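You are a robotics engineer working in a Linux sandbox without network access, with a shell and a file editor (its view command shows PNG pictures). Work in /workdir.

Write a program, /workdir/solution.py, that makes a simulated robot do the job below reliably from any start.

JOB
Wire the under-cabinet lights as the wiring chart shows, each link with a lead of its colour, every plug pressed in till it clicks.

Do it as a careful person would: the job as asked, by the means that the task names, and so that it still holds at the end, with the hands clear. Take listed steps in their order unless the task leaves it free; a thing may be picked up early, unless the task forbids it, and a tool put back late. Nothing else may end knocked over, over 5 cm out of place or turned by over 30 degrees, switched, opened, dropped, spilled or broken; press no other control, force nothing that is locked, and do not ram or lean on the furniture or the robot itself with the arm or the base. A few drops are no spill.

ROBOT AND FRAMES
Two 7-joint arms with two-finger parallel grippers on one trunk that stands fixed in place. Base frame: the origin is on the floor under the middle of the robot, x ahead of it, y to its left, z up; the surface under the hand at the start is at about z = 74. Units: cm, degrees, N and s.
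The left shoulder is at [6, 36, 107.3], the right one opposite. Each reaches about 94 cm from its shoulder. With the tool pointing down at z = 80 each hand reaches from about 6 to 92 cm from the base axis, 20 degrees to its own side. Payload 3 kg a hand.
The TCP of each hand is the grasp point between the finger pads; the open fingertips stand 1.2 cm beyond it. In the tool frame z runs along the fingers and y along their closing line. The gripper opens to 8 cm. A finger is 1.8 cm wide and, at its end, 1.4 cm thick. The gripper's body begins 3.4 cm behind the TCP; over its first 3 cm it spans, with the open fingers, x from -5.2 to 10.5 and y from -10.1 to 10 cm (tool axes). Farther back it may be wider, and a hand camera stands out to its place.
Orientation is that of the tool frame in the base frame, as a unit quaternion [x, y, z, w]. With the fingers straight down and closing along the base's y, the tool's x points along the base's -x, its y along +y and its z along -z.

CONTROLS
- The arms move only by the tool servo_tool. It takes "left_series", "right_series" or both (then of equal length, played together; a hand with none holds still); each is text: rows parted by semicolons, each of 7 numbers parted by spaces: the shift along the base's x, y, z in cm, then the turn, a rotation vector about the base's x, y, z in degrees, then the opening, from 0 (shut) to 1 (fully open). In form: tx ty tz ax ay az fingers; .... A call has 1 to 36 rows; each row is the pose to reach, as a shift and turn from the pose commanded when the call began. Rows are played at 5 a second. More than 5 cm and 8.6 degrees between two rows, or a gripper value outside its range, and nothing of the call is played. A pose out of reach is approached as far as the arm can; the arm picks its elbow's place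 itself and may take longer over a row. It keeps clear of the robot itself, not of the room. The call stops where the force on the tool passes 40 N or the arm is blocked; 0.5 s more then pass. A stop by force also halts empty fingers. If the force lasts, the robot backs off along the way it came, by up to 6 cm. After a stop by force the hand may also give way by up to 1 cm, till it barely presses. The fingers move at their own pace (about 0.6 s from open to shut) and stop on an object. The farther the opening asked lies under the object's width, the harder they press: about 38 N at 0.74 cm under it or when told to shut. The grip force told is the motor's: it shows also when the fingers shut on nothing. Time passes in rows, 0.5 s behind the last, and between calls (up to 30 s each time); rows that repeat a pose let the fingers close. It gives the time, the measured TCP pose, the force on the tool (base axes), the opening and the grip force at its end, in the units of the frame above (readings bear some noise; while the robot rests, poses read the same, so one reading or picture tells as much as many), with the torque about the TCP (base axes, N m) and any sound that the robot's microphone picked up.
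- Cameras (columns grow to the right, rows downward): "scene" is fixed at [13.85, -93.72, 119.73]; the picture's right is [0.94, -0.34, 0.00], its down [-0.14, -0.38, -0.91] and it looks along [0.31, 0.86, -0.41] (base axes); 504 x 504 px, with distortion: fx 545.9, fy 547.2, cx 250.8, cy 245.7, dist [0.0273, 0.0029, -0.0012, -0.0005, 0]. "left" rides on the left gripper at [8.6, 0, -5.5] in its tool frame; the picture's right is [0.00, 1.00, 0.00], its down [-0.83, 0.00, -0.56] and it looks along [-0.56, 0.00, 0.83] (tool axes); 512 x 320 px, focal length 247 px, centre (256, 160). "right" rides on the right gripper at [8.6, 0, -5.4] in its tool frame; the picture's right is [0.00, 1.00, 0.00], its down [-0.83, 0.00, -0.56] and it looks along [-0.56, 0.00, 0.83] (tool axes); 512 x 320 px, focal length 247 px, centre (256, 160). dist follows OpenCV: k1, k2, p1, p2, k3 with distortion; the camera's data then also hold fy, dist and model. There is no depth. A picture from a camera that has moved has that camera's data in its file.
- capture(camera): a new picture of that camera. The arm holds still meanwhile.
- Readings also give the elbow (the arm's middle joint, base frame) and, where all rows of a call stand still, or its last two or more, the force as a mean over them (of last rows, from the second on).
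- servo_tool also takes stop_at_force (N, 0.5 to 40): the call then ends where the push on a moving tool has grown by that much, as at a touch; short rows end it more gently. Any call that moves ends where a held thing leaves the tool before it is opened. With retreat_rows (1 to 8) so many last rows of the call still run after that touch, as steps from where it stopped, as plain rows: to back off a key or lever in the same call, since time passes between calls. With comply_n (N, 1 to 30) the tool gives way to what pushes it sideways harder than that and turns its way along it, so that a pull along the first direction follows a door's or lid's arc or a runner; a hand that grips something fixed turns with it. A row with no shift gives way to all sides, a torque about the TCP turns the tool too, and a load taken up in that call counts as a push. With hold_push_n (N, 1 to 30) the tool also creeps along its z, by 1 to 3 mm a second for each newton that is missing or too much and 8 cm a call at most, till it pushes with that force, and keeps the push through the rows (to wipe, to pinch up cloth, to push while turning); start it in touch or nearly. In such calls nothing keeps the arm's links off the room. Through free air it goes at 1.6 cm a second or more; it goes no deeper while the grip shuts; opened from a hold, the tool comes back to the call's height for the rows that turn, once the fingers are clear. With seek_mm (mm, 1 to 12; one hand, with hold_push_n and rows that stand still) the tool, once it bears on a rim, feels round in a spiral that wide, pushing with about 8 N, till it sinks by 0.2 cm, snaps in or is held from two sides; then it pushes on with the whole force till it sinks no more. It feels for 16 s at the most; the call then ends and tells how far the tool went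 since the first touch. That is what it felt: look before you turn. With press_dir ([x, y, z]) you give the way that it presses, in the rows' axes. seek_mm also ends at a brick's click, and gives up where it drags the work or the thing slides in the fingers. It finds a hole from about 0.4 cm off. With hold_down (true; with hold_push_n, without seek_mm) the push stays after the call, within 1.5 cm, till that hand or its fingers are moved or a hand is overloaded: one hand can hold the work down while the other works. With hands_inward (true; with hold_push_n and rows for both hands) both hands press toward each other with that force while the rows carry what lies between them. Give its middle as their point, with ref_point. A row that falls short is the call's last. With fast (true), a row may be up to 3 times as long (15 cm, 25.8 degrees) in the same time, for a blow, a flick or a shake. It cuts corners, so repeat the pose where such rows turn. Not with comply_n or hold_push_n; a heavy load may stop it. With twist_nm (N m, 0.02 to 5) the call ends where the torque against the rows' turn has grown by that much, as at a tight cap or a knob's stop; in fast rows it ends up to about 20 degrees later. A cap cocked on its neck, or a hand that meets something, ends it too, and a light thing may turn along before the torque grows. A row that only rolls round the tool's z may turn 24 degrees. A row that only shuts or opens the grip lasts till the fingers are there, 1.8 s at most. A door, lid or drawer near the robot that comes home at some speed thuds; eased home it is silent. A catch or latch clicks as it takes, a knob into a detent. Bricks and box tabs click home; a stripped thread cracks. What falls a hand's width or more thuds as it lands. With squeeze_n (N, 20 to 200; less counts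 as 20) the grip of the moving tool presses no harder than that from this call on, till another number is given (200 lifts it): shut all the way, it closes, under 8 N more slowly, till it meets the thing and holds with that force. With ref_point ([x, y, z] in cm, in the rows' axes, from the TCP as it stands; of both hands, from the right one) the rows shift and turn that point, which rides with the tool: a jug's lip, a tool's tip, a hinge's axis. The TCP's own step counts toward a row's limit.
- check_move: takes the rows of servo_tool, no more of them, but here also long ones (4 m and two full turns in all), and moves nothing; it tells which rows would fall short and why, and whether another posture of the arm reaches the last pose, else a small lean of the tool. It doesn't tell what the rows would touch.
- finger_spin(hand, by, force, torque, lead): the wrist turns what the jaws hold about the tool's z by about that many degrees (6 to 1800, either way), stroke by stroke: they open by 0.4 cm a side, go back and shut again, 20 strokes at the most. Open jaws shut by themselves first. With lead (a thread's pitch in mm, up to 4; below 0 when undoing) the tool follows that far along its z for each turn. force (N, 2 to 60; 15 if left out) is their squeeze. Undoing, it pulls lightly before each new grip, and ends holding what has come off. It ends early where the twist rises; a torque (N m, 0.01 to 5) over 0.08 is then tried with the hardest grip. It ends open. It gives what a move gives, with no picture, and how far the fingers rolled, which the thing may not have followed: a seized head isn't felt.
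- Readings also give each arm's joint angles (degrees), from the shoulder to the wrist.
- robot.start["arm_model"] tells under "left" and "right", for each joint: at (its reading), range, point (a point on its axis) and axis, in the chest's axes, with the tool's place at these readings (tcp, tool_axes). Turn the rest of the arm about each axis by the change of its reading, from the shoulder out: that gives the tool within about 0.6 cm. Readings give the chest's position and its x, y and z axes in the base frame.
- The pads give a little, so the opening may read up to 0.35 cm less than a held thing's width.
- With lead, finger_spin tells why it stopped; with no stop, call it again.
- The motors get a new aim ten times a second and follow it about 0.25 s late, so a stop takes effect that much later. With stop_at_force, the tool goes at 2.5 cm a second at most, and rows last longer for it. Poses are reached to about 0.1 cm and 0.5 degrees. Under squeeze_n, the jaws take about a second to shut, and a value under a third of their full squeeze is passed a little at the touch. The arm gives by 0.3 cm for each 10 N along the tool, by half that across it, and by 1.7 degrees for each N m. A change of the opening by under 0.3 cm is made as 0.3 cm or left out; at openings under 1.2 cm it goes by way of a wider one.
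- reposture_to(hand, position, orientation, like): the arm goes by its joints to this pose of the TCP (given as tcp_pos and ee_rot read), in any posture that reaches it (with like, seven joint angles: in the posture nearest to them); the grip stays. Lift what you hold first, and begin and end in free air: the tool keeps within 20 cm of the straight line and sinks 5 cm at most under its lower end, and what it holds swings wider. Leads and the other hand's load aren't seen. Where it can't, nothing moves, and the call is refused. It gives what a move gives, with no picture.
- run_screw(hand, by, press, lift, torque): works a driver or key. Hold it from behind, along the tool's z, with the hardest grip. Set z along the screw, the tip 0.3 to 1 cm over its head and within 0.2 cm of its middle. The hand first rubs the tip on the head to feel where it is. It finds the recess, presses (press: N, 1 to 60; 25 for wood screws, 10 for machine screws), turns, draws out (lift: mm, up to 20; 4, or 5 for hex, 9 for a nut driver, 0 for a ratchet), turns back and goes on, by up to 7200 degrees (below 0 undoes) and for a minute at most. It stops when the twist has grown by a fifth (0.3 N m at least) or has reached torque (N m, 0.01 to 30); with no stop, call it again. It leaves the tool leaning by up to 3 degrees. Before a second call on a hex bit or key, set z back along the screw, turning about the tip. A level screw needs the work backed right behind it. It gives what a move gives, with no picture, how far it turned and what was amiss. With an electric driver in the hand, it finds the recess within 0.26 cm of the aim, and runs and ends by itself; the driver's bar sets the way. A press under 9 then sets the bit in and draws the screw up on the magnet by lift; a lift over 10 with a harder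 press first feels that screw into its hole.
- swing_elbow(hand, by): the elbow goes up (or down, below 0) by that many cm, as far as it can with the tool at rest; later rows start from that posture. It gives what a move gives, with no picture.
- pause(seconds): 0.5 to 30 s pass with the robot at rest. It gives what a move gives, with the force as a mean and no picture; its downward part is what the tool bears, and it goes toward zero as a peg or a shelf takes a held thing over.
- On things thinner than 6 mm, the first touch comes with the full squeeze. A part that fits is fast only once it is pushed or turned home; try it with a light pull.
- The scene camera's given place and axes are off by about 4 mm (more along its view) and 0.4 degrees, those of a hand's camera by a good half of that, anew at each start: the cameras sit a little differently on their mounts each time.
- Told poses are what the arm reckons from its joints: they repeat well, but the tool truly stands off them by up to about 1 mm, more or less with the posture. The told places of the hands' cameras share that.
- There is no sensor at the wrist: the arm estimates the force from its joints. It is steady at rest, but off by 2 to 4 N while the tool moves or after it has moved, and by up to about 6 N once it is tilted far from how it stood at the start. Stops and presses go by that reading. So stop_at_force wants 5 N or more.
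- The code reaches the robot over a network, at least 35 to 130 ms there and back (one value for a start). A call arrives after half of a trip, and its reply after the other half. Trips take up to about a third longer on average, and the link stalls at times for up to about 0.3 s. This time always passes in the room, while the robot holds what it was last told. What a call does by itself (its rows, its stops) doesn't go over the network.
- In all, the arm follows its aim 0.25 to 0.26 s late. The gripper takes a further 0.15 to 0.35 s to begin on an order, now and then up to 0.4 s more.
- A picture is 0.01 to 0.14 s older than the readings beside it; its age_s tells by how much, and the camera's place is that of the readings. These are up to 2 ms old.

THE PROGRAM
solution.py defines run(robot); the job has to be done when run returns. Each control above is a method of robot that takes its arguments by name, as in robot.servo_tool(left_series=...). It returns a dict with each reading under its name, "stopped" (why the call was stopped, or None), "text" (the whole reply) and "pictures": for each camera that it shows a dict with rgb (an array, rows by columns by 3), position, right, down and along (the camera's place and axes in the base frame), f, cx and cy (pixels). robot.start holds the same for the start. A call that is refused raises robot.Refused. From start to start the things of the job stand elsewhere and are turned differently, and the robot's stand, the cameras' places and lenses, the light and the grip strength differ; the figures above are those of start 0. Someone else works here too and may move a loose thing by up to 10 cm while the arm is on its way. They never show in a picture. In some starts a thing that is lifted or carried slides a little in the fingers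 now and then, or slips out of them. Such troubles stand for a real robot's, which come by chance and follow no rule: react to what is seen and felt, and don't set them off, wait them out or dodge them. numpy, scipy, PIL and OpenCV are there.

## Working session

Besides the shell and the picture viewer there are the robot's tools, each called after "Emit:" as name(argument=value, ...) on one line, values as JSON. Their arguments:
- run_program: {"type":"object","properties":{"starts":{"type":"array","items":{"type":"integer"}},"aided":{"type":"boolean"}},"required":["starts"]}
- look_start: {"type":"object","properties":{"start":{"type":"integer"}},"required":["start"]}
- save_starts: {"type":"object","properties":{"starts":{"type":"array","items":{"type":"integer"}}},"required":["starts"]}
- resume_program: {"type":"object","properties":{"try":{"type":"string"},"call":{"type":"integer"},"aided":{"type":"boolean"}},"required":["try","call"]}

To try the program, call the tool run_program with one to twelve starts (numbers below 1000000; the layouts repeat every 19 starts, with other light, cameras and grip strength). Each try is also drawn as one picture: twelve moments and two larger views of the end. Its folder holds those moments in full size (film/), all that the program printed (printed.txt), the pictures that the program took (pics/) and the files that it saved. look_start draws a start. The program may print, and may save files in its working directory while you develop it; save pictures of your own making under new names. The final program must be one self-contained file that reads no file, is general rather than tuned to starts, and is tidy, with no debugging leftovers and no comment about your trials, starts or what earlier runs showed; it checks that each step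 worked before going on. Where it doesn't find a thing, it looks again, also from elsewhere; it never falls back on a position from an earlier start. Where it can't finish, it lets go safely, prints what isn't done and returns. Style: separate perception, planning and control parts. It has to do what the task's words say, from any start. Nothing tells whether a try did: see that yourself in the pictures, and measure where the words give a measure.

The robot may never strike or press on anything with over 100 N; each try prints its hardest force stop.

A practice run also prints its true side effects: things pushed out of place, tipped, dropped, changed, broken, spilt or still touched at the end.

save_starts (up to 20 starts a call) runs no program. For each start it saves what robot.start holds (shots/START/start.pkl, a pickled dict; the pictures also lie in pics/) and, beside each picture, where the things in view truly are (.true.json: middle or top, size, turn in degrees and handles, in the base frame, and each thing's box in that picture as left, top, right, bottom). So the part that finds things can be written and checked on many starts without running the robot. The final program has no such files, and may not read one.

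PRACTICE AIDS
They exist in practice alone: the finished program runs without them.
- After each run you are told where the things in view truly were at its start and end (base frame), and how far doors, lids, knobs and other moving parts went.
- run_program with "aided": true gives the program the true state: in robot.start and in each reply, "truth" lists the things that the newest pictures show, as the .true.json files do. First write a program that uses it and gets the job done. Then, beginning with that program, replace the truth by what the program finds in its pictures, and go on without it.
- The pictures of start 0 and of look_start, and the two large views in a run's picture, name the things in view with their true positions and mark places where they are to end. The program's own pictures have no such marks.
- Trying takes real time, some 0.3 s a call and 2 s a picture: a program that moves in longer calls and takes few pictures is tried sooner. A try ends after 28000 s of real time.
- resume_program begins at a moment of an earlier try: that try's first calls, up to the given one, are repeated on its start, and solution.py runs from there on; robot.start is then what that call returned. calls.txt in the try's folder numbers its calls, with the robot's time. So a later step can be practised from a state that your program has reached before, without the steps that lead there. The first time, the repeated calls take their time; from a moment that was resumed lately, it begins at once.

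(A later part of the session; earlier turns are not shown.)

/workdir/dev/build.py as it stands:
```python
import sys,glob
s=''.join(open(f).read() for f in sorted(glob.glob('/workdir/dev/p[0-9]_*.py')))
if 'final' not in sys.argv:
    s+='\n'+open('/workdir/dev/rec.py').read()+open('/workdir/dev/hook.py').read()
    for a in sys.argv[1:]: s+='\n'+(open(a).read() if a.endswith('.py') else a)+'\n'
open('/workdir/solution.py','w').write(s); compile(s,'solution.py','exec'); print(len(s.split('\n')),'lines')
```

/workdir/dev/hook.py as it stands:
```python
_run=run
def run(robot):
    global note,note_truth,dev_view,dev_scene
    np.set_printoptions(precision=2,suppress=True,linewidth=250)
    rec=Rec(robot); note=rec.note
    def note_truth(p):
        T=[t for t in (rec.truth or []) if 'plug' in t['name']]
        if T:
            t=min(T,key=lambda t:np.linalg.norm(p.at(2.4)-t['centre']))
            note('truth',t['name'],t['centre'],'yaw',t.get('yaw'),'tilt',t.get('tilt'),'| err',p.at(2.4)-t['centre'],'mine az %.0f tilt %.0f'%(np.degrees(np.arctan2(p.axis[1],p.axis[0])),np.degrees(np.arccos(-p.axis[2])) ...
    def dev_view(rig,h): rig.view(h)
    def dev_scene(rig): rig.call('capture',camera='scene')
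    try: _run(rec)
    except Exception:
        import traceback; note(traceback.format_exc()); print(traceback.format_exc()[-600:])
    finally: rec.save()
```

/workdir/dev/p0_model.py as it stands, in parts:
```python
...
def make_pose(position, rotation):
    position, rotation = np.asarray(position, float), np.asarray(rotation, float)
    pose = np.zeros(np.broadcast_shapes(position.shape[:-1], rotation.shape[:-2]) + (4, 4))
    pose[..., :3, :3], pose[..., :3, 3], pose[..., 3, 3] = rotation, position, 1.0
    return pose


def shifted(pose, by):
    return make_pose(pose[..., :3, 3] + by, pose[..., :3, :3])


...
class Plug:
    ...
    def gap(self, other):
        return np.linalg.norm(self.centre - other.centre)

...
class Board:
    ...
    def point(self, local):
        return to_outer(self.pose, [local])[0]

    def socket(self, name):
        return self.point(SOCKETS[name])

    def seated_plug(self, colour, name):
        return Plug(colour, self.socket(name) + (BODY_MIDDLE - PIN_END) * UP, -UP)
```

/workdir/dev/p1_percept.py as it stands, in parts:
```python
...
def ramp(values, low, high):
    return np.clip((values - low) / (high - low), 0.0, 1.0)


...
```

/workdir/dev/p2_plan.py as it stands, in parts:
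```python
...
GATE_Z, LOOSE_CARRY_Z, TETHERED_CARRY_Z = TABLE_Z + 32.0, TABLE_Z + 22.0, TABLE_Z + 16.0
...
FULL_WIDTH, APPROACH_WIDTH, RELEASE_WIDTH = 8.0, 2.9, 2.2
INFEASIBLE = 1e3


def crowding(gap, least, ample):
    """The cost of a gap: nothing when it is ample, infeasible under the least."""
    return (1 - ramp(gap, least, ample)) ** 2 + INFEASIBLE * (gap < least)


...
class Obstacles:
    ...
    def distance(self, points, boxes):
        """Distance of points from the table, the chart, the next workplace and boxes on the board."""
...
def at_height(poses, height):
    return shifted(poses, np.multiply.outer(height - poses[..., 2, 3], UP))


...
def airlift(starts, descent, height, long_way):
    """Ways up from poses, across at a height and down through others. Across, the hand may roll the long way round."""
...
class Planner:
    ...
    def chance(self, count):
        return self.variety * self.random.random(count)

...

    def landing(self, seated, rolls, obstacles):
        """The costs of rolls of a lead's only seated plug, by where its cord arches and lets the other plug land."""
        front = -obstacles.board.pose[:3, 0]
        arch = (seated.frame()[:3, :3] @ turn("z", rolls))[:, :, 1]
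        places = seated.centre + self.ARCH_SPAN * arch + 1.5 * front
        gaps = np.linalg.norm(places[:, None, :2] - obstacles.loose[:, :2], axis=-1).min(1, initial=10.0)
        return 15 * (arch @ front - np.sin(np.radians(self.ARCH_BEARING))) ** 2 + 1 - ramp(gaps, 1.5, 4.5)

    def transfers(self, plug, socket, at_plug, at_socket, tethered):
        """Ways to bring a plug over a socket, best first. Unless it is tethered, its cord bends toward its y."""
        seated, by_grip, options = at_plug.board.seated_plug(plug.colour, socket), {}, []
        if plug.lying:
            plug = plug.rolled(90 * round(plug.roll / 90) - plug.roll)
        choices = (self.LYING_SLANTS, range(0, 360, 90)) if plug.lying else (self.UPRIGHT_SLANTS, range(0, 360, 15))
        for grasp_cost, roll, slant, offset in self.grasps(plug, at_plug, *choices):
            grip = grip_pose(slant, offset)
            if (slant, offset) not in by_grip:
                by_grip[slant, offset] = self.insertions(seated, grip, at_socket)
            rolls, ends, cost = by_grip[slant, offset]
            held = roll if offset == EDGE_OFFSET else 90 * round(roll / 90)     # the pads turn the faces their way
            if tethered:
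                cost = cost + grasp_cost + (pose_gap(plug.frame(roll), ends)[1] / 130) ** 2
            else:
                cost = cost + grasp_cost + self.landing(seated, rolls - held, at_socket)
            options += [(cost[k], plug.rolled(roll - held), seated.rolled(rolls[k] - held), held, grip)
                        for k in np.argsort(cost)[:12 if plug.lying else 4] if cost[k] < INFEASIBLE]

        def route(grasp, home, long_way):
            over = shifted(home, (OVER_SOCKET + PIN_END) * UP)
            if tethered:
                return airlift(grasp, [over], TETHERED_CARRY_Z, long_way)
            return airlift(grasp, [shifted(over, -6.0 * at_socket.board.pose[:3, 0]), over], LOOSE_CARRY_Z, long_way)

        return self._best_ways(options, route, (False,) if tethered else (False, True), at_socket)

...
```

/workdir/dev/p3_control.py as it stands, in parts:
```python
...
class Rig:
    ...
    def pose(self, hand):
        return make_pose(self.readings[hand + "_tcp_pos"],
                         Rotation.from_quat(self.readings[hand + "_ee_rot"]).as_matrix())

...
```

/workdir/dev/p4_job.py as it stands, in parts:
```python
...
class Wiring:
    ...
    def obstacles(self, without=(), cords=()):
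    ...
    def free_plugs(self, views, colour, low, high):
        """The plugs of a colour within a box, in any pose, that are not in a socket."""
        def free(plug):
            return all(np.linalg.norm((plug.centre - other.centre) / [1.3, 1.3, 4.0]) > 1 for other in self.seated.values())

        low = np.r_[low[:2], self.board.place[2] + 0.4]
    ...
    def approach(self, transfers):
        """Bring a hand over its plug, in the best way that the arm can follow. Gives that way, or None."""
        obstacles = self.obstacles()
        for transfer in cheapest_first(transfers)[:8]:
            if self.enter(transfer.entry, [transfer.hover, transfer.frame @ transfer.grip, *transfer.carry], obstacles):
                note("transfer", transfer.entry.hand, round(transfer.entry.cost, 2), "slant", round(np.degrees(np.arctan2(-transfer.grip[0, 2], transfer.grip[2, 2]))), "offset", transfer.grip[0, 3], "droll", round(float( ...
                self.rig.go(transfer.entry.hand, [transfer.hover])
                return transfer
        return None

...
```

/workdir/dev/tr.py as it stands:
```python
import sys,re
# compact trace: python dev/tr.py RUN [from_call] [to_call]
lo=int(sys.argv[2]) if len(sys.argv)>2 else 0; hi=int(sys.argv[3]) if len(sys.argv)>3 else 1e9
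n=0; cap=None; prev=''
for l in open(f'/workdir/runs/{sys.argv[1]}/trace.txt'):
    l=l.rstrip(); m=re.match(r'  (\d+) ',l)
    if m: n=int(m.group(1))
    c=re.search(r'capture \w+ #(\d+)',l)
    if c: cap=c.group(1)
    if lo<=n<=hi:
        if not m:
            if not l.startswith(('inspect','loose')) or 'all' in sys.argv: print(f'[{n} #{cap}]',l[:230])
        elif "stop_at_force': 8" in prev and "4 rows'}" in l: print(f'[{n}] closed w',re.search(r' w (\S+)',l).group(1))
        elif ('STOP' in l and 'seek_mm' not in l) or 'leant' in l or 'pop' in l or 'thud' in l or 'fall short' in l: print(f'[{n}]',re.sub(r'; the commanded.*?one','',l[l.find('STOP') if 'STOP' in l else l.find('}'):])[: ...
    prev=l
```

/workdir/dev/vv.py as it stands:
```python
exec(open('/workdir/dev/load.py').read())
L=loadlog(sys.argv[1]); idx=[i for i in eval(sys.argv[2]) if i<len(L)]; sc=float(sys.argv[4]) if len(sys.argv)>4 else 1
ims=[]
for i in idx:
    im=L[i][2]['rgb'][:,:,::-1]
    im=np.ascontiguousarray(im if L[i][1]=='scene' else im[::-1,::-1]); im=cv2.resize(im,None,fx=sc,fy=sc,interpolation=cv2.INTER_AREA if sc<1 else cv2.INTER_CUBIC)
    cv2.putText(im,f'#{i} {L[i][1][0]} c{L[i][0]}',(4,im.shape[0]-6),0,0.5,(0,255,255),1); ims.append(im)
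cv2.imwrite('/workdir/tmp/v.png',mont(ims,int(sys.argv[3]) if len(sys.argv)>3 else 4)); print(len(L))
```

View /workdir/tmp/v.png

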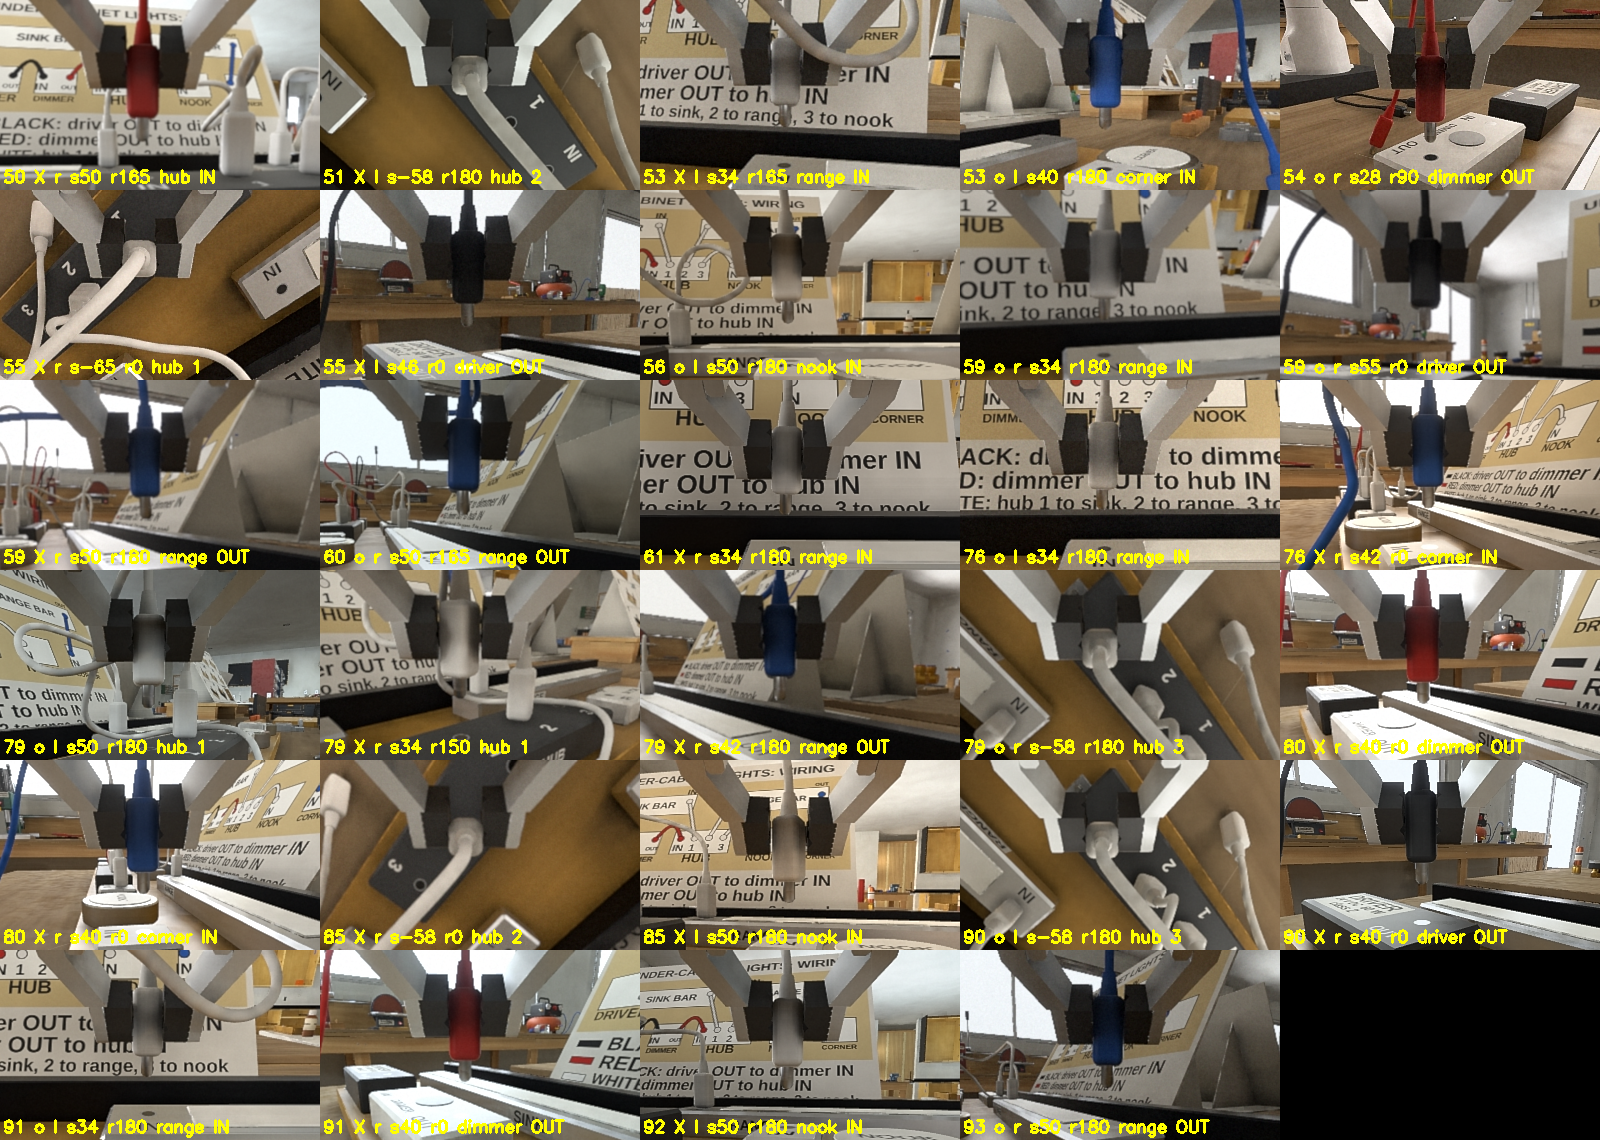

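```bash
cd /workdir && python dev/tr.py 021_start79 95 330 | grep -v truth | cut -c1-200
```

```text
[101 #23] free [([-3.6, -3.2, 1.7], [-0.59, 0.53, -0.61], 56, 0.99), ([3.5, 1.7, 6.8], [-0.43, -0.01, 0.9], -35, 0.57), ([-0.6, 4.7, 10.9], [0.25, 0.11, -0.96], -19, 0.56)]
[105 #23] transfer right 2.35 slant 34 offset 0.93 droll 90 grasp z [-0.07  0.48 -0.87] end z [ 0.55 -0.1  -0.83] 27 goal y [-0.98  0.17  0.  ]
[107 #24] hover [-0.02  0.02  0.01] [ 0. -0. -0.] 0.99 0.99 1.0
[108 #24]     near [61.5, -2.3, 75.6] yaw 70.0 tilt 51 in tool [-1.96 -0.12  3.75]
[109 #24]     near [61.8, -2.1, 75.5] yaw 67.0 tilt 57 in tool [-0.75  0.07  1.33]
[110 #24]     near [61.8, -2.1, 75.5] yaw 73.0 tilt 58 in tool [-0.75  0.06  1.35]
[111 #24]     near [61.8, -2.1, 77.5] yaw 73.0 tilt 58 in tool [-0.76 -0.02  1.36]
[112 #24]     near [77.3, 8.0, 82.0] yaw 84.0 tilt 7 in tool [-0.79  0.07  1.35]
[113 #25]     near [77.3, 7.9, 82.0] yaw 84.0 tilt 7 in tool [-0.8  -0.02  1.36]
[114 #25]     near [77.0, 8.0, 79.6] yaw 82.0 tilt 2 in tool [-0.82  0.05  1.28]
[114 #25] seek 0.0 [-0.3  0.  -2.5] turned 1.2 w 1.22 True False
[115 #25]     near [77.0, 8.0, 79.6] yaw 82.0 tilt 2 in tool [-0.81  0.05  1.31]
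[116 #25]     near [77.0, 8.0, 79.6] yaw 82.0 tilt 2 in tool [-0.25  0.02  1.31]
[117 #25]     near [77.0, 7.9, 79.6] yaw 81.0 tilt 2 in tool [-0.27 -0.05  1.33]
[118] STOP stopped in row 21 (right hand): the force on the tool changed by as much as was asked; the commanded pose now lies on the row's line, as far along as the tool got
[118 #25]     near [76.9, 8.0, 79.5] yaw 79.0 tilt 2 in tool [-0.2  -0.09  1.28]
[118 #25] regrip 0.15 [ 0.13  0.08 -2.25] [-0.03, 0.24, -0.19] False
[119 #25]     near [76.9, 8.1, 79.5] yaw 79.0 tilt 3 in tool [-0.18  0.01  1.28]
[120 #25]     near [76.9, 8.1, 79.5] yaw 79.0 tilt 3 in tool [ 0.04 -0.01  1.13]
[121 #25]     near [76.9, 8.0, 79.5] yaw 79.0 tilt 2 in tool [ 0.03 -0.06  1.14]
[122] STOP stopped in row 19 (right hand): the force on the tool changed by as much as was asked; the commanded pose now lies on the row's line, as far along as the tool got
[122 #25]     near [76.9, 8.1, 79.5] yaw 79.0 tilt 2 in tool [0.04 0.01 1.06]
[122 #25] regrip 0.35 [ 0.44  0.02 -2.28] [-0.15, 0.02, -0.17] False
[123 #25]     near [76.9, 8.1, 79.5] yaw 79.0 tilt 3 in tool [0.05 0.01 1.07]
[124 #25]     near [76.9, 8.1, 79.5] yaw 79.0 tilt 3 in tool [-0.19 -0.01  1.3 ]
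[125 #25]     near [76.8, 8.0, 79.5] yaw 79.0 tilt 2 in tool [-0.13 -0.09  1.25]
[126] STOP stopped in row 20 (right hand): the force on the tool changed by as much as was asked; the commanded pose now lies on the row's line, as far along as the tool got
[126 #25]     near [76.8, 8.1, 79.4] yaw 79.0 tilt 3 in tool [-0.1  -0.01  1.27]
[126 #25] regrip 0.0 [ 0.12  0.08 -2.29] [-0.12, -0.03, -0.21] False
[127 #25]     near [61.3, -1.9, 85.9] yaw 71.0 tilt 50 in tool [-0.16 -0.06  1.3 ]
[128 #25]     near [61.2, -2.1, 77.6] yaw 71.0 tilt 49 in tool [-0.18 -0.06  1.28]
[129 #25]     near [61.3, -2.1, 75.7] yaw 71.0 tilt 49 in tool [-0.21 -0.    1.25]
[130 #25]     near [64.2, -2.4, 75.5] yaw 68.0 tilt 54 in tool [-3.07  0.53  1.08]
[132 #25] SETBACK the plug does not go home
[133 #26] ===== ('white', 'hub 1', 'sink IN') 1
[143 #30] free [([-0.8, -3.3, 1.4], [-0.2, 0.79, -0.58], 24, 0.99)]
[143 #30] RESEAT [-0.87 -0.5   0.  ]
[147 #30] transfer left 1.4 slant 42 offset 0.93 droll 180 grasp z [ 0.47 -0.47 -0.74] end z [ 0.33 -0.58 -0.74] 66 goal y [-0.87 -0.5   0.  ]
[149 #30]     near [68.9, 2.6, 79.9] yaw 30.0 tilt 1 in tool [-1.5   0.01  3.93]
[150 #30]     near [68.9, 2.6, 79.9] yaw 30.0 tilt 1 in tool [-0.43 -0.08  1.12]
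[151 #30]     near [68.9, 2.5, 79.8] yaw 46.0 tilt 2 in tool [-0.35 -0.06  1.24]
[152] } t=335/569 [68.2, 3.39, 82.48] w 1.22 F [1.4, 2.3, -0.5] q [77, 60, -55, 105, 120, 40, -96]  heard: pop
[152 #30]     near [68.9, 2.6, 81.8] yaw 46.0 tilt 2 in tool [-0.33 -0.05  1.21]
[153 #30]     near [68.9, 2.5, 82.7] yaw 31.0 tilt 2 in tool [-0.4  -0.04  1.18]
[154 #31]     near [69.0, 2.5, 82.7] yaw 31.0 tilt 2 in tool [-0.44  0.05  1.22]
[155 #31]     near [68.9, 2.6, 79.8] yaw 31.0 tilt 1 in tool [-0.35  0.01  1.24]
[155 #31] seek 0.0 [-0.06  0.1  -2.87] turned 2.5 w 1.22 True True
[156 #31]     near [68.9, 2.6, 79.8] yaw 31.0 tilt 1 in tool [-0.36  0.02  1.25]
[177 #37] ===== ('white', 'hub 1', 'sink IN') 2
[188 #41] free [([-0.9, -1.7, 1.6], [-0.26, 0.75, -0.6], 32, 0.99), ([0.2, -4.4, 9.6], [-0.68, -0.33, -0.65], 1, 0.72), ([1.7, 1.5, 10.9], [-0.67, -0.1, 0.74], 16, 0.54)]
[188 #41] RESEAT [-0.87 -0.5   0.  ]
[191 #41] transfer left 1.39 slant 50 offset 0.93 droll 180 grasp z [ 0.38 -0.66 -0.64] end z [ 0.38 -0.66 -0.64] 63 goal y [-0.87 -0.5   0.  ]
[193 #41]     near [68.9, 2.6, 79.8] yaw 31.0 tilt 1 in tool [-1.15 -0.03  4.08]
[194 #41]     near [68.9, 2.6, 79.8] yaw 31.0 tilt 1 in tool [-0.13  0.02  1.22]
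[195 #41]     near [68.9, 2.6, 79.8] yaw 31.0 tilt 1 in tool [-0.14  0.02  1.23]
[196] } t=420/697 [68.33, 3.46, 82.54] w 1.22 F [2.5, 2.1, 1.2] q [-108, -58, 126, 107, 126, 55, -115]  heard: pop
[196 #41]     near [68.9, 2.5, 81.9] yaw 31.0 tilt 1 in tool [-0.22  0.01  1.27]
[197 #41]     near [68.9, 2.6, 82.6] yaw 31.0 tilt 1 in tool [-0.17  0.04  1.18]
[198 #42]     near [68.9, 2.5, 82.6] yaw 31.0 tilt 1 in tool [-0.23 -0.01  1.25]
[199 #42]     near [68.9, 2.7, 79.9] yaw 30.0 tilt 3 in tool [-0.2   0.04  1.18]
[199 #42] seek 0.0 [-0.02  0.14 -2.77] turned 2.4 w 1.22 True True
[200 #42]     near [68.9, 2.7, 79.9] yaw 30.0 tilt 3 in tool [-0.2   0.04  1.18]
[221 #48] ===== ('white', 'hub 1', 'sink IN') 3
[232 #52] free [([-0.9, -1.7, 1.6], [-0.24, 0.77, -0.59], 30, 0.99)]
[232 #52] RESEAT [-0.87 -0.5   0.  ]
[235 #52] transfer left 1.49 slant 50 offset 0.93 droll 180 grasp z [ 0.54 -0.54 -0.64] end z [ 0.38 -0.66 -0.64] 63 goal y [-0.87 -0.5   0.  ]
[237 #52]     near [68.9, 2.7, 79.9] yaw 30.0 tilt 3 in tool [-1.2   0.07  3.87]
[238 #52]     near [68.9, 2.7, 79.9] yaw 30.0 tilt 3 in tool [-0.12  0.07  1.16]
[239 #52]     near [68.9, 2.5, 79.9] yaw 49.0 tilt 2 in tool [-0.21 -0.06  1.25]
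[240] } t=505/838 [68.19, 3.31, 82.52] w 1.25 F [0.0, 2.5, -0.8] q [-102, -60, 125, 107, 134, 43, -106]  heard: pop
[240 #52]     near [69.0, 2.5, 81.8] yaw 48.0 tilt 2 in tool [-0.19 -0.    1.34]
[241 #52]     near [68.9, 2.6, 82.6] yaw 33.0 tilt 2 in tool [-0.18 -0.02  1.23]
[242 #53]     near [68.9, 2.6, 82.6] yaw 33.0 tilt 2 in tool [-0.18 -0.02  1.23]
[243 #53]     near [68.9, 2.7, 80.3] yaw 28.0 tilt 4 in tool [-0.26  0.01  1.32]
[243 #53] seek 0.0 [-0.05  0.22 -2.33] turned 2.6 w 1.22 True False
[244 #53]     near [68.9, 2.7, 80.3] yaw 28.0 tilt 4 in tool [-0.26  0.    1.32]
[245 #53]     near [68.9, 2.7, 80.3] yaw 28.0 tilt 4 in tool [-0.06  0.28  1.12]
[246 #53]     near [68.9, 2.7, 80.3] yaw 28.0 tilt 4 in tool [0.1  0.05 1.2 ]
[247 #53]     near [68.8, 2.7, 80.3] yaw 29.0 tilt 4 in tool [ 0.12 -0.05  1.17]
[248] STOP stopped in row 19 (left hand): the force on the tool changed by as much as was asked; the commanded pose now lies on the row's line, as far along as the tool got hea
[248 #53]     near [68.9, 2.7, 79.9] yaw 29.0 tilt 4 in tool [0.08 0.02 1.13]
[248 #53] regrip 0.15 [ 0.09 -0.13 -2.57] [-0.08, -0.04, 0.06] True
[249 #53]     near [68.9, 2.7, 79.9] yaw 29.0 tilt 3 in tool [-0.   0.   1.1]
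[270 #59] ===== ('white', 'hub 1', 'sink IN') 4
[281 #63] free [([-0.9, -1.7, 1.6], [-0.27, 0.74, -0.61], 33, 0.99), ([1.4, 1.7, 11.1], [-0.66, -0.18, 0.73], 15, 0.51)]
[281 #63] RESEAT [-0.87 -0.5   0.  ]
[285 #63] transfer right 2.16 slant 34 offset 0.55 droll 150 grasp z [ 0.48 -0.28 -0.83] end z [ 0.43 -0.36 -0.83] 64 goal y [-0.94 -0.34  0.  ]
[287 #63]     near [68.9, 2.7, 79.9] yaw 29.0 tilt 3 in tool [-1.62  0.02  3.48]
[288 #63]     near [68.9, 2.7, 79.9] yaw 29.0 tilt 3 in tool [-0.13  0.08  0.79]
[288 #63]     near [68.9, -1.6, 79.9] yaw 29.0 tilt 0 in tool [-1.92 -3.64  2.  ]
[289 #63]     near [68.8, 2.6, 79.9] yaw 29.0 tilt 2 in tool [-0.08 -0.04  0.75]
[289 #63]     near [68.9, -1.6, 79.9] yaw 29.0 tilt 0 in tool [-1.9  -3.62  1.99]
[290] } t=614/1018 [68.42, 2.84, 82.46] w 1.68 F [1.4, 0.5, -2.4] q [60, 52, -30, 91, -19, 32, 88]  heard: pop
[290 #63]     near [68.8, 2.6, 81.8] yaw 29.0 tilt 2 in tool [-0.   -0.02  0.8 ]
[291 #63]     near [68.8, 2.7, 82.7] yaw 19.0 tilt 2 in tool [-0.08 -0.02  0.78]
[292 #64]     near [68.8, 2.7, 82.7] yaw 19.0 tilt 2 in tool [-0.08 -0.02  0.78]
[293 #64]     near [68.9, 2.7, 80.2] yaw 23.0 tilt 4 in tool [-0.1  -0.04  0.85]
[293 #64]     near [68.9, -1.6, 79.9] yaw 29.0 tilt 0 in tool [-2.18 -3.26  2.81]
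[293 #64] seek 0.0 [ 0.08  0.08 -2.47] turned 2.3 w 1.65 True False
[294 #64]     near [68.9, 2.7, 80.2] yaw 23.0 tilt 4 in tool [-0.07 -0.08  0.85]
[294 #64]     near [68.9, -1.6, 79.9] yaw 29.0 tilt 0 in tool [-2.15 -3.3   2.81]
[295 #64]     near [68.9, 2.7, 80.2] yaw 23.0 tilt 4 in tool [ 0.15 -0.02  1.09]
[295 #64]     near [68.9, -1.6, 79.9] yaw 29.0 tilt 0 in tool [-1.98 -3.31  2.9 ]
[296 #64]     near [68.8, 2.7, 80.2] yaw 23.0 tilt 3 in tool [ 0.22 -0.02  1.04]
[296 #64]     near [68.9, -1.6, 79.9] yaw 29.0 tilt 0 in tool [-1.98 -3.23  2.88]
[297] STOP stopped in row 19 (right hand): the force on the tool changed by as much as was asked; the commanded pose now lies on the row's line, as far along as the tool got he
[297 #64]     near [68.9, 2.6, 79.8] yaw 50.0 tilt 0 in tool [ 0.11 -0.04  0.94]
[297 #64]     near [68.9, -1.6, 79.9] yaw 29.0 tilt 0 in tool [-2.2  -3.25  2.37]
[297 #64] regrip 0.15 [ 0.17 -0.13 -2.66] [0.03, -0.19, 0.15] True
[298 #64]     near [68.9, 2.6, 79.8] yaw 50.0 tilt 1 in tool [ 0.05 -0.03  0.86]
[298 #64]     near [68.9, -1.6, 79.9] yaw 29.0 tilt 0 in tool [-2.24 -3.23  2.32]
[318 #70] ===== ('white', 'hub 1', 'sink IN') 5
[329 #74] free [([-0.8, -2.3, 1.6], [-0.21, 0.79, -0.57], 28, 0.99), ([1.9, 1.6, 10.6], [-0.76, -0.11, 0.64], 8, 0.53)]
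[329 #74] RESEAT [-0.94 -0.34  0.  ]
```

```bash
cd /workdir && python dev/tr.py 021_start79 70 100 | grep -E "transfer|=====" | cut -c1-200; python dev/vv.py 021_start79 "[20,21,23,27,28,30,31,38,39,41,42,26]" 3 1.0
```

```text
[73 #17] ===== ('white', 'hub 1', 'sink IN') 0
[78 #17] transfer left 2.52 slant 40 offset 0.93 droll 180 grasp z [ 0.76  0.06 -0.64] end z [ 0.32 -0.56 -0.77] 105 goal y [-0.87 -0.5   0.  ]
[91 #19] ===== ('white', 'hub 1', 'sink IN') 0
130
```

View /workdir/tmp/v.png

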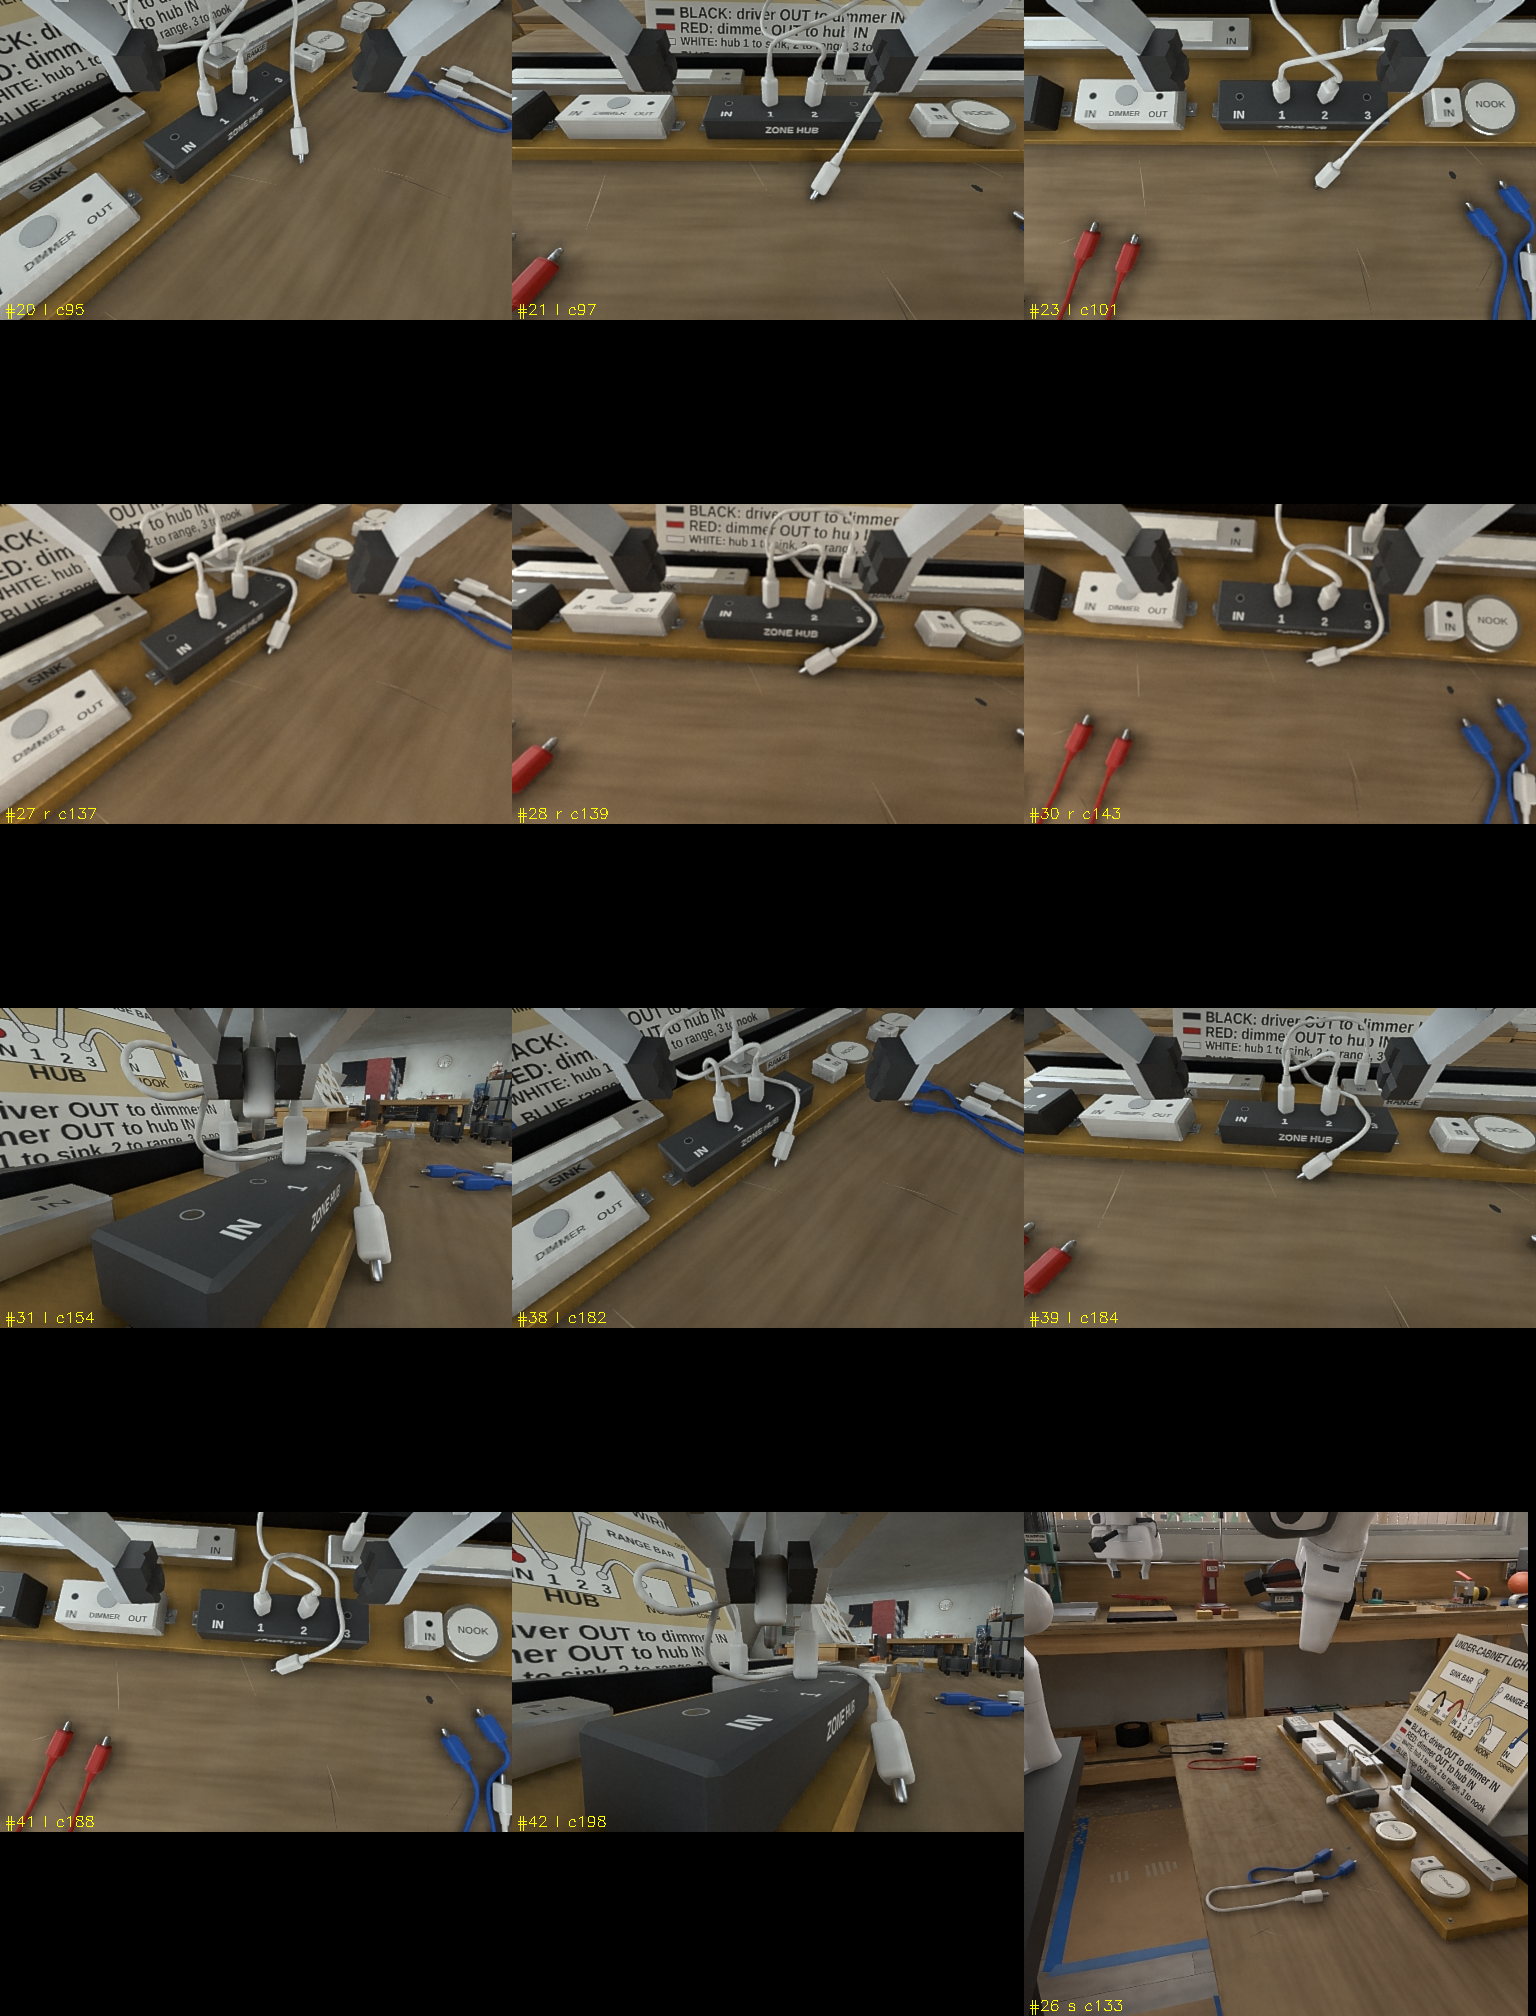

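```bash
cd /workdir && grep -E "^  (12[6-9]|13[0-2]|15[1-7]) " runs/021_start79/trace.txt | cut -c1-220; cat tmp/t35.py
```

```text
  126 servo_tool {'right_series': '28 rows', 'stop_at_force': 34} t=274/479 [76.02, 8.25, 80.39] w 1.25 F [-4.0, -4.5, 2.1] q [65, 77, -49, 65, 32, 31, 42] STOP stopped in row 20 (right hand): the force on the tool chang
  127 servo_tool {'right_series': '36 rows'} t=282/502 [61.27, -2.45, 87.09] w 1.22 F [2.7, 0.9, 1.3] q [49, 33, -25, 108, 61, 49, 0] 
  128 servo_tool {'right_series': '9 rows'} t=284/509 [61.13, -2.62, 78.78] w 1.22 F [2.6, -0.9, 0.8] q [47, 43, -22, 105, 68, 44, -7] 
  129 servo_tool {'right_series': '4 rows', 'stop_at_force': 8} t=286/513 [61.18, -2.65, 76.84] w 1.22 F [2.8, -2.2, 3.0] q [46, 45, -20, 104, 70, 43, -8] 
  130 servo_tool {'right_series': '4 rows'} t=287/515 [61.18, -2.65, 76.81] w 2.24 F [2.7, -2.2, 3.1] q [46, 45, -20, 104, 70, 43, -8] 
  131 servo_tool {'right_series': '5 rows', 'stop_at_force': 12} t=290/518 [58.78, -4.48, 82.04] w 2.24 F [3.1, -0.1, -0.7] q [50, 35, -24, 114, 67, 44, -8] 
  132 servo_tool {'right_series': '7 rows'} t=292/520 [58.04, -4.51, 105.93] w 2.24 F [4.4, 0.4, -0.6] q [57, 9, -34, 114, 40, 57, 19] 
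  151 servo_tool {'left_series': '4 rows'} t=334/564 [68.18, 3.32, 80.49] w 1.22 F [0.8, 1.9, 1.6] q [75, 61, -53, 104, 123, 40, -98] 
  152 servo_tool {'left_series': '5 rows'} t=335/569 [68.2, 3.39, 82.48] w 1.22 F [1.4, 2.3, -0.5] q [77, 60, -55, 105, 120, 40, -96]  heard: pop
  153 servo_tool {'left_series': '21 rows'} t=340/584 [68.38, 3.46, 83.31] w 1.22 F [0.1, 1.4, -0.3] q [73, 58, -55, 105, 114, 52, -106] 
  154 capture left #31
  155 servo_tool {'left_series': '3 rows', 'hold_push_n': 25, 'seek_mm': 6, 'press_dir': [0, 0, -1]} t=345/607 [68.32, 3.56, 80.44] w 1.22 F [0.5, 2.1, 3.0] q [70, 60, -52, 104, 120, 51, -112] STOP stopped in row 3 (left
  156 servo_tool {'left_series': '4 rows'} t=347/608 [68.31, 3.56, 80.44] w 2.24 F [1.1, 2.1, 1.7] q [70, 60, -52, 104, 120, 51, -112] 
  157 servo_tool {'left_series': '5 rows', 'stop_at_force': 12} t=350/611 [65.56, 8.34, 82.55] w 2.24 F [1.8, 0.8, 0.0] q [73, 53, -55, 115, 119, 54, -117] 
exec(open('/workdir/tmp/t28.py').read().split("if __name__")[0])
def show(tag,T,t):
    x=T[0] if T else None
    print(tag,len(T),'%.1fs'%(time.time()-t),*([x.entry.hand,'%.2f'%x.entry.cost,'slant %.0f'%np.degrees(np.arctan2(-x.grip[0, 2], x.grip[2, 2])),x.grip[0,3],'grasp z',x.hover[:3,2],'end z',x.carry[-1][:3,2],'goal y',x.goal.frame()[:3,1]] if T else []),flush=True)
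order=['hub 2','range IN','hub 1','sink IN','hub 3','nook IN','dimmer OUT','hub IN','driver OUT','dimmer IN','corner IN']
for sock in ('hub 2','hub 1','hub 3','dimmer OUT','driver OUT','corner IN'):
  S=[b.seated_plug('white',n) for n in order[:order.index(sock)]]
  C=[cord_between(S[i],S[i+1]) for i in range(0,len(S),2)]
  for d in ([0,1,0],[1,0,0],[-.77,-.64,0],[-1,0,0]):
    A=b.seated_plug('white',sock).facing(np.array(d,float),1.)
    free=Plug('white',A.centre+7*A.frame()[:3,1]-4*UP,A.axis)
    t=time.time(); show('%s %s'%(sock,d),pl.transfers(A,sock,Obstacles(b,S,[],C+[tether(A,free)[4:]]),Obstacles(b,S,[],C),False),t)
```

```bash
cd /workdir && python - <<'EOF'
import re
p='dev/p2_plan.py'; s=open(p).read()
s=s.replace('''INFEASIBLE = 1e3

''','''INFEASIBLE = 1e3

# Places (board frame) that a tethered plug passes on its way to a socket. Coming straight over the hub, the hand
# would drive the slack of the cord ahead of it and under the plug; from the side, it keeps the slack behind it.
DETOURS = {"sink IN": ((0.9, -4.4, 17.0), (10.9, -3.4, 17.0), (10.9, 6.9, 16.0))}

''',1)
s=s.replace('''    def landing(self, seated, rolls, obstacles):
        """The costs of rolls of a lead's only seated plug, by where its cord arches and lets the other plug land."""
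        front = -obstacles.board.pose[:3, 0]
''','''    def landing(self, seated, rolls, obstacles, bias):
        """The costs of rolls of a lead's only seated plug, by where its cord arches and lets the other plug land."""
        front, left = -obstacles.board.pose[:3, 0], obstacles.board.pose[:3, 1]
''',1)
s=s.replace('''        return 15 * (arch @ front - np.sin(np.radians(self.ARCH_BEARING))) ** 2 + 1 - ramp(gaps, 1.5, 4.5)
''','''        return (15 * (arch @ front - np.sin(np.radians(self.ARCH_BEARING))) ** 2 + 1 - ramp(gaps, 1.5, 4.5)
                + np.maximum(bias * arch @ left, 0))
''',1)
s=s.replace('''        seated, by_grip, options = at_plug.board.seated_plug(plug.colour, socket), {}, []
        if plug.lying:''','''        board, by_grip, options = at_plug.board, {}, []
        seated, front = board.seated_plug(plug.colour, socket), -board.pose[:3, 0]
        bias, run_up = 8 * np.subtract(*self.chance(2)), 6 + 2 * self.chance(1)[0]
        if plug.lying:''',1)
s=s.replace("self.landing(seated, rolls - held, at_socket)","self.landing(seated, rolls - held, at_socket, bias)",1)
s=s.replace('''            if tethered:
                return airlift(grasp, [over], TETHERED_CARRY_Z, long_way)
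            return airlift(grasp, [shifted(over, -6.0 * at_socket.board.pose[:3, 0]), over], LOOSE_CARRY_Z, long_way)
''','''            if tethered:
                detour = [make_pose(board.point(place), over[:, :3, :3]) for place in DETOURS.get(socket, ())]
                return airlift(grasp, [*detour, over], TETHERED_CARRY_Z + bool(detour), long_way)
            descent = [shifted(over, run_up * front), over]
            if plug.gap(seated) < 1:        # a lead that is put in anew is first drawn clear of all others
                return airlift(grasp, [at_height(shifted(over, 15 * front), GATE_Z - 6), *descent], GATE_Z - 6, long_way)
            return airlift(grasp, descent, LOOSE_CARRY_Z, long_way)
''',1)
open(p,'w').write(s)
p='dev/p4_job.py'; s=open(p).read()
s=s.replace('''        def free(plug):
            return all(np.linalg.norm((plug.centre - other.centre) / [1.3, 1.3, 4.0]) > 1 for other in self.seated.values())
''','''        obstacles = self.obstacles()

        def free(plug):
            return obstacles.distance(plug.centre[None], obstacles.boxes)[0] > 0.15 and all(
                np.linalg.norm((plug.centre - other.centre) / [1.3, 1.3, 4.0]) > 1 for other in self.seated.values())
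''',1)
open(p,'w').write(s)
EOF
python tmp/t28.py; python tmp/t35.py
```

```text
range IN [] 1 35: -- | 45: 25 3.3 s34 | 55: 26 3.2 s34 | 65: 25 3.2 s34 | 75: 26 3.1 s34 | 90: 28 3.2 s34
range IN [] -1 35: -- | 45: 25 3.2 s34 | 55: 25 3.2 s34 | 65: 25 3.1 s34 | 75: 25 3.1 s34 | 90: 25 3.2 s34
sink IN [0] 1 35: -- | 45: 27 3.2 s34 | 55: 27 3.2 s34 | 65: 27 3.1 s34 | 75: 26 3.3 s34 | 90: 26 3.2 s34
sink IN [0] -1 35: -- | 45: 26 3.5 s34 | 55: 26 3.2 s34 | 65: 25 3.4 s34 | 75: 24 3.2 s34 | 90: 27 3.2 s34
sink IN [0, 3] 1 35: -- | 45: 11 5.1 s34 | 55: 15 4.1 s34 | 65: 15 3.9 s34 | 75: 21 4.0 s34 | 90: 21 4.0 s34
sink IN [0, 3] -1 35: -- | 45: 18 4.3 s34 | 55: 17 3.9 s34 | 65: 17 4.0 s34 | 75: 16 3.9 s34 | 90: 17 3.9 s34
range IN [3] 1 35: -- | 45:  9 6.9 s-50 | 55: 17 3.2 s34 | 65: 25 3.1 s34 | 75: 26 3.1 s34 | 90: 28 3.4 s34
range IN [3] -1 35: -- | 45: 25 3.3 s34 | 55: 26 3.2 s34 | 65: 26 3.2 s34 | 75: 25 3.1 s34 | 90: 25 3.2 s34
range OUT [0, 1, 2] 1 35: -- | 45: 24 1.4 s50 | 55: 27 1.4 s50 | 65: 34 1.5 s50 | 75: 35 1.5 s42 | 90: 35 1.7 s42
range OUT [0, 1, 2] -1 35: -- | 45: 24 1.8 s50 | 55: 24 1.8 s42 | 65: 23 1.8 s50 | 75: 23 1.9 s42 | 90: 20 2.1 s50
hub 2 [0, 1, 0] 47 3.5s left 1.21 slant 42 0.93 grasp z [ 0.65  0.17 -0.74] end z [ 0.33  0.58 -0.74] goal y [-0.87  0.5   0.  ]
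hub 2 [1, 0, 0] 50 3.5s left 1.76 slant 34 0.93 grasp z [ 0.   -0.56 -0.83] end z [ 0.28  0.48 -0.83] goal y [-0.87  0.5   0.  ]
hub 2 [-0.77, -0.64, 0] 59 3.3s left 1.11 slant 50 0.93 grasp z [ 0.49 -0.59 -0.64] end z [ 0.38 -0.66 -0.64] goal y [-0.87 -0.5   0.  ]
hub 2 [-1, 0, 0] 41 3.3s right 1.78 slant 42 0.93 grasp z [-0.17  0.65 -0.74] end z [ 0.23  0.63 -0.74] goal y [-0.94  0.34  0.  ]
hub 1 [0, 1, 0] 27 3.2s right 5.08 slant -60 -0.55 grasp z [ 0.61 -0.61 -0.5 ] end z [ 0.87  0.   -0.5 ] goal y [-0.71  0.71  0.  ]
hub 1 [1, 0, 0] 29 3.8s left 2.44 slant 34 0.93 grasp z [ 0.54 -0.14 -0.83] end z [-0.43 -0.36 -0.83] goal y [-0.77 -0.64  0.  ]
hub 1 [-0.77, -0.64, 0] 62 3.7s left 1.11 slant 50 0.93 grasp z [ 0.49 -0.59 -0.64] end z [ 0.38 -0.66 -0.64] goal y [-0.87 -0.5   0.  ]
hub 1 [-1, 0, 0] 41 3.3s left 2.41 slant 34 0.93 grasp z [-0.14 -0.54 -0.83] end z [-0.19 -0.53 -0.83] goal y [-0.94  0.34  0.  ]
hub 3 [0, 1, 0] 48 3.7s left 1.39 slant 42 0.93 grasp z [ 0.65  0.17 -0.74] end z [ 0.43  0.51 -0.74] goal y [-0.77  0.64  0.  ]
hub 3 [1, 0, 0] 36 3.7s right 4.07 slant 34 0.93 grasp z [ 0.54  0.14 -0.83] end z [-0.36  0.43 -0.83] goal y [-0.64  0.77  0.  ]
hub 3 [-0.77, -0.64, 0] 35 3.1s left 3.49 slant -72 -0.93 grasp z [ 0.86  0.4  -0.31] end z [ 0.89  0.33 -0.31] goal y [-0.94 -0.34  0.  ]
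hub 3 [-1, 0, 0] 44 3.4s right 2.01 slant 34 0.93 grasp z [ 0.    0.56 -0.83] end z [ 0.19  0.53 -0.83] goal y [-0.94  0.34  0.  ]
dimmer OUT [0, 1, 0] 49 3.3s left 2.33 slant 42 0.93 grasp z [ 0.65  0.17 -0.74] end z [ 0.33  0.58 -0.74] goal y [-0.87  0.5   0.  ]
dimmer OUT [1, 0, 0] 25 3.6s left 3.99 slant 28 0.93 grasp z [ 0.   -0.47 -0.88] end z [ 0.23  0.41 -0.88] goal y [-0.87  0.5   0.  ]
dimmer OUT [-0.77, -0.64, 0] 41 3.6s left 2.30 slant 50 0.93 grasp z [ 0.49 -0.59 -0.64] end z [ 0.38 -0.66 -0.64] goal y [-0.87 -0.5   0.  ]
dimmer OUT [-1, 0, 0] 43 3.3s left 3.19 slant 28 0.93 grasp z [ 0.   -0.47 -0.88] end z [ 0.08 -0.46 -0.88] goal y [-0.98 -0.17  0.  ]
driver OUT [0, 1, 0] 56 3.4s right 1.51 slant 42 0.93 grasp z [ 0.67  0.   -0.74] end z [ 0.33  0.58 -0.74] goal y [-0.87  0.5   0.  ]
driver OUT [1, 0, 0] 32 3.1s left 1.48 slant 42 0.93 grasp z [ 0.17 -0.65 -0.74] end z [ 0.33  0.58 -0.74] goal y [-0.87  0.5   0.  ]
driver OUT [-0.77, -0.64, 0] 32 3.2s left 1.45 slant 42 0.93 grasp z [ 0.28 -0.61 -0.74] end z [ 0.   -0.67 -0.74] goal y [-1.  0.  0.]
driver OUT [-1, 0, 0] 38 2.9s left 1.54 slant 42 0.93 grasp z [ 0.   -0.67 -0.74] end z [ 0.   -0.67 -0.74] goal y [-1.  0.  0.]
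corner IN [0, 1, 0] 18 2.9s right 1.83 slant 42 0.93 grasp z [ 0.67  0.   -0.74] end z [ 0.23  0.63 -0.74] goal y [-0.94  0.34  0.  ]
corner IN [1, 0, 0] 37 2.9s right 1.18 slant 42 0.93 grasp z [ 0.17  0.65 -0.74] end z [ 0.33 -0.58 -0.74] goal y [-0.87 -0.5   0.  ]
corner IN [-0.77, -0.64, 0] 48 3.3s left 2.00 slant 50 0.93 grasp z [ 0.63 -0.44 -0.64] end z [ 0.38 -0.66 -0.64] goal y [-0.87 -0.5   0.  ]
corner IN [-1, 0, 0] 37 3.0s right 1.45 slant 42 0.93 grasp z [-0.17  0.65 -0.74] end z [ 0.12  0.66 -0.74] goal y [-0.98  0.17  0.  ]
```

```bash
cd /workdir && python dev/build.py && mkdir -p dev/old/v028 && cp dev/p?_*.py dev/old/v028/
```

```text
1685 lines
```

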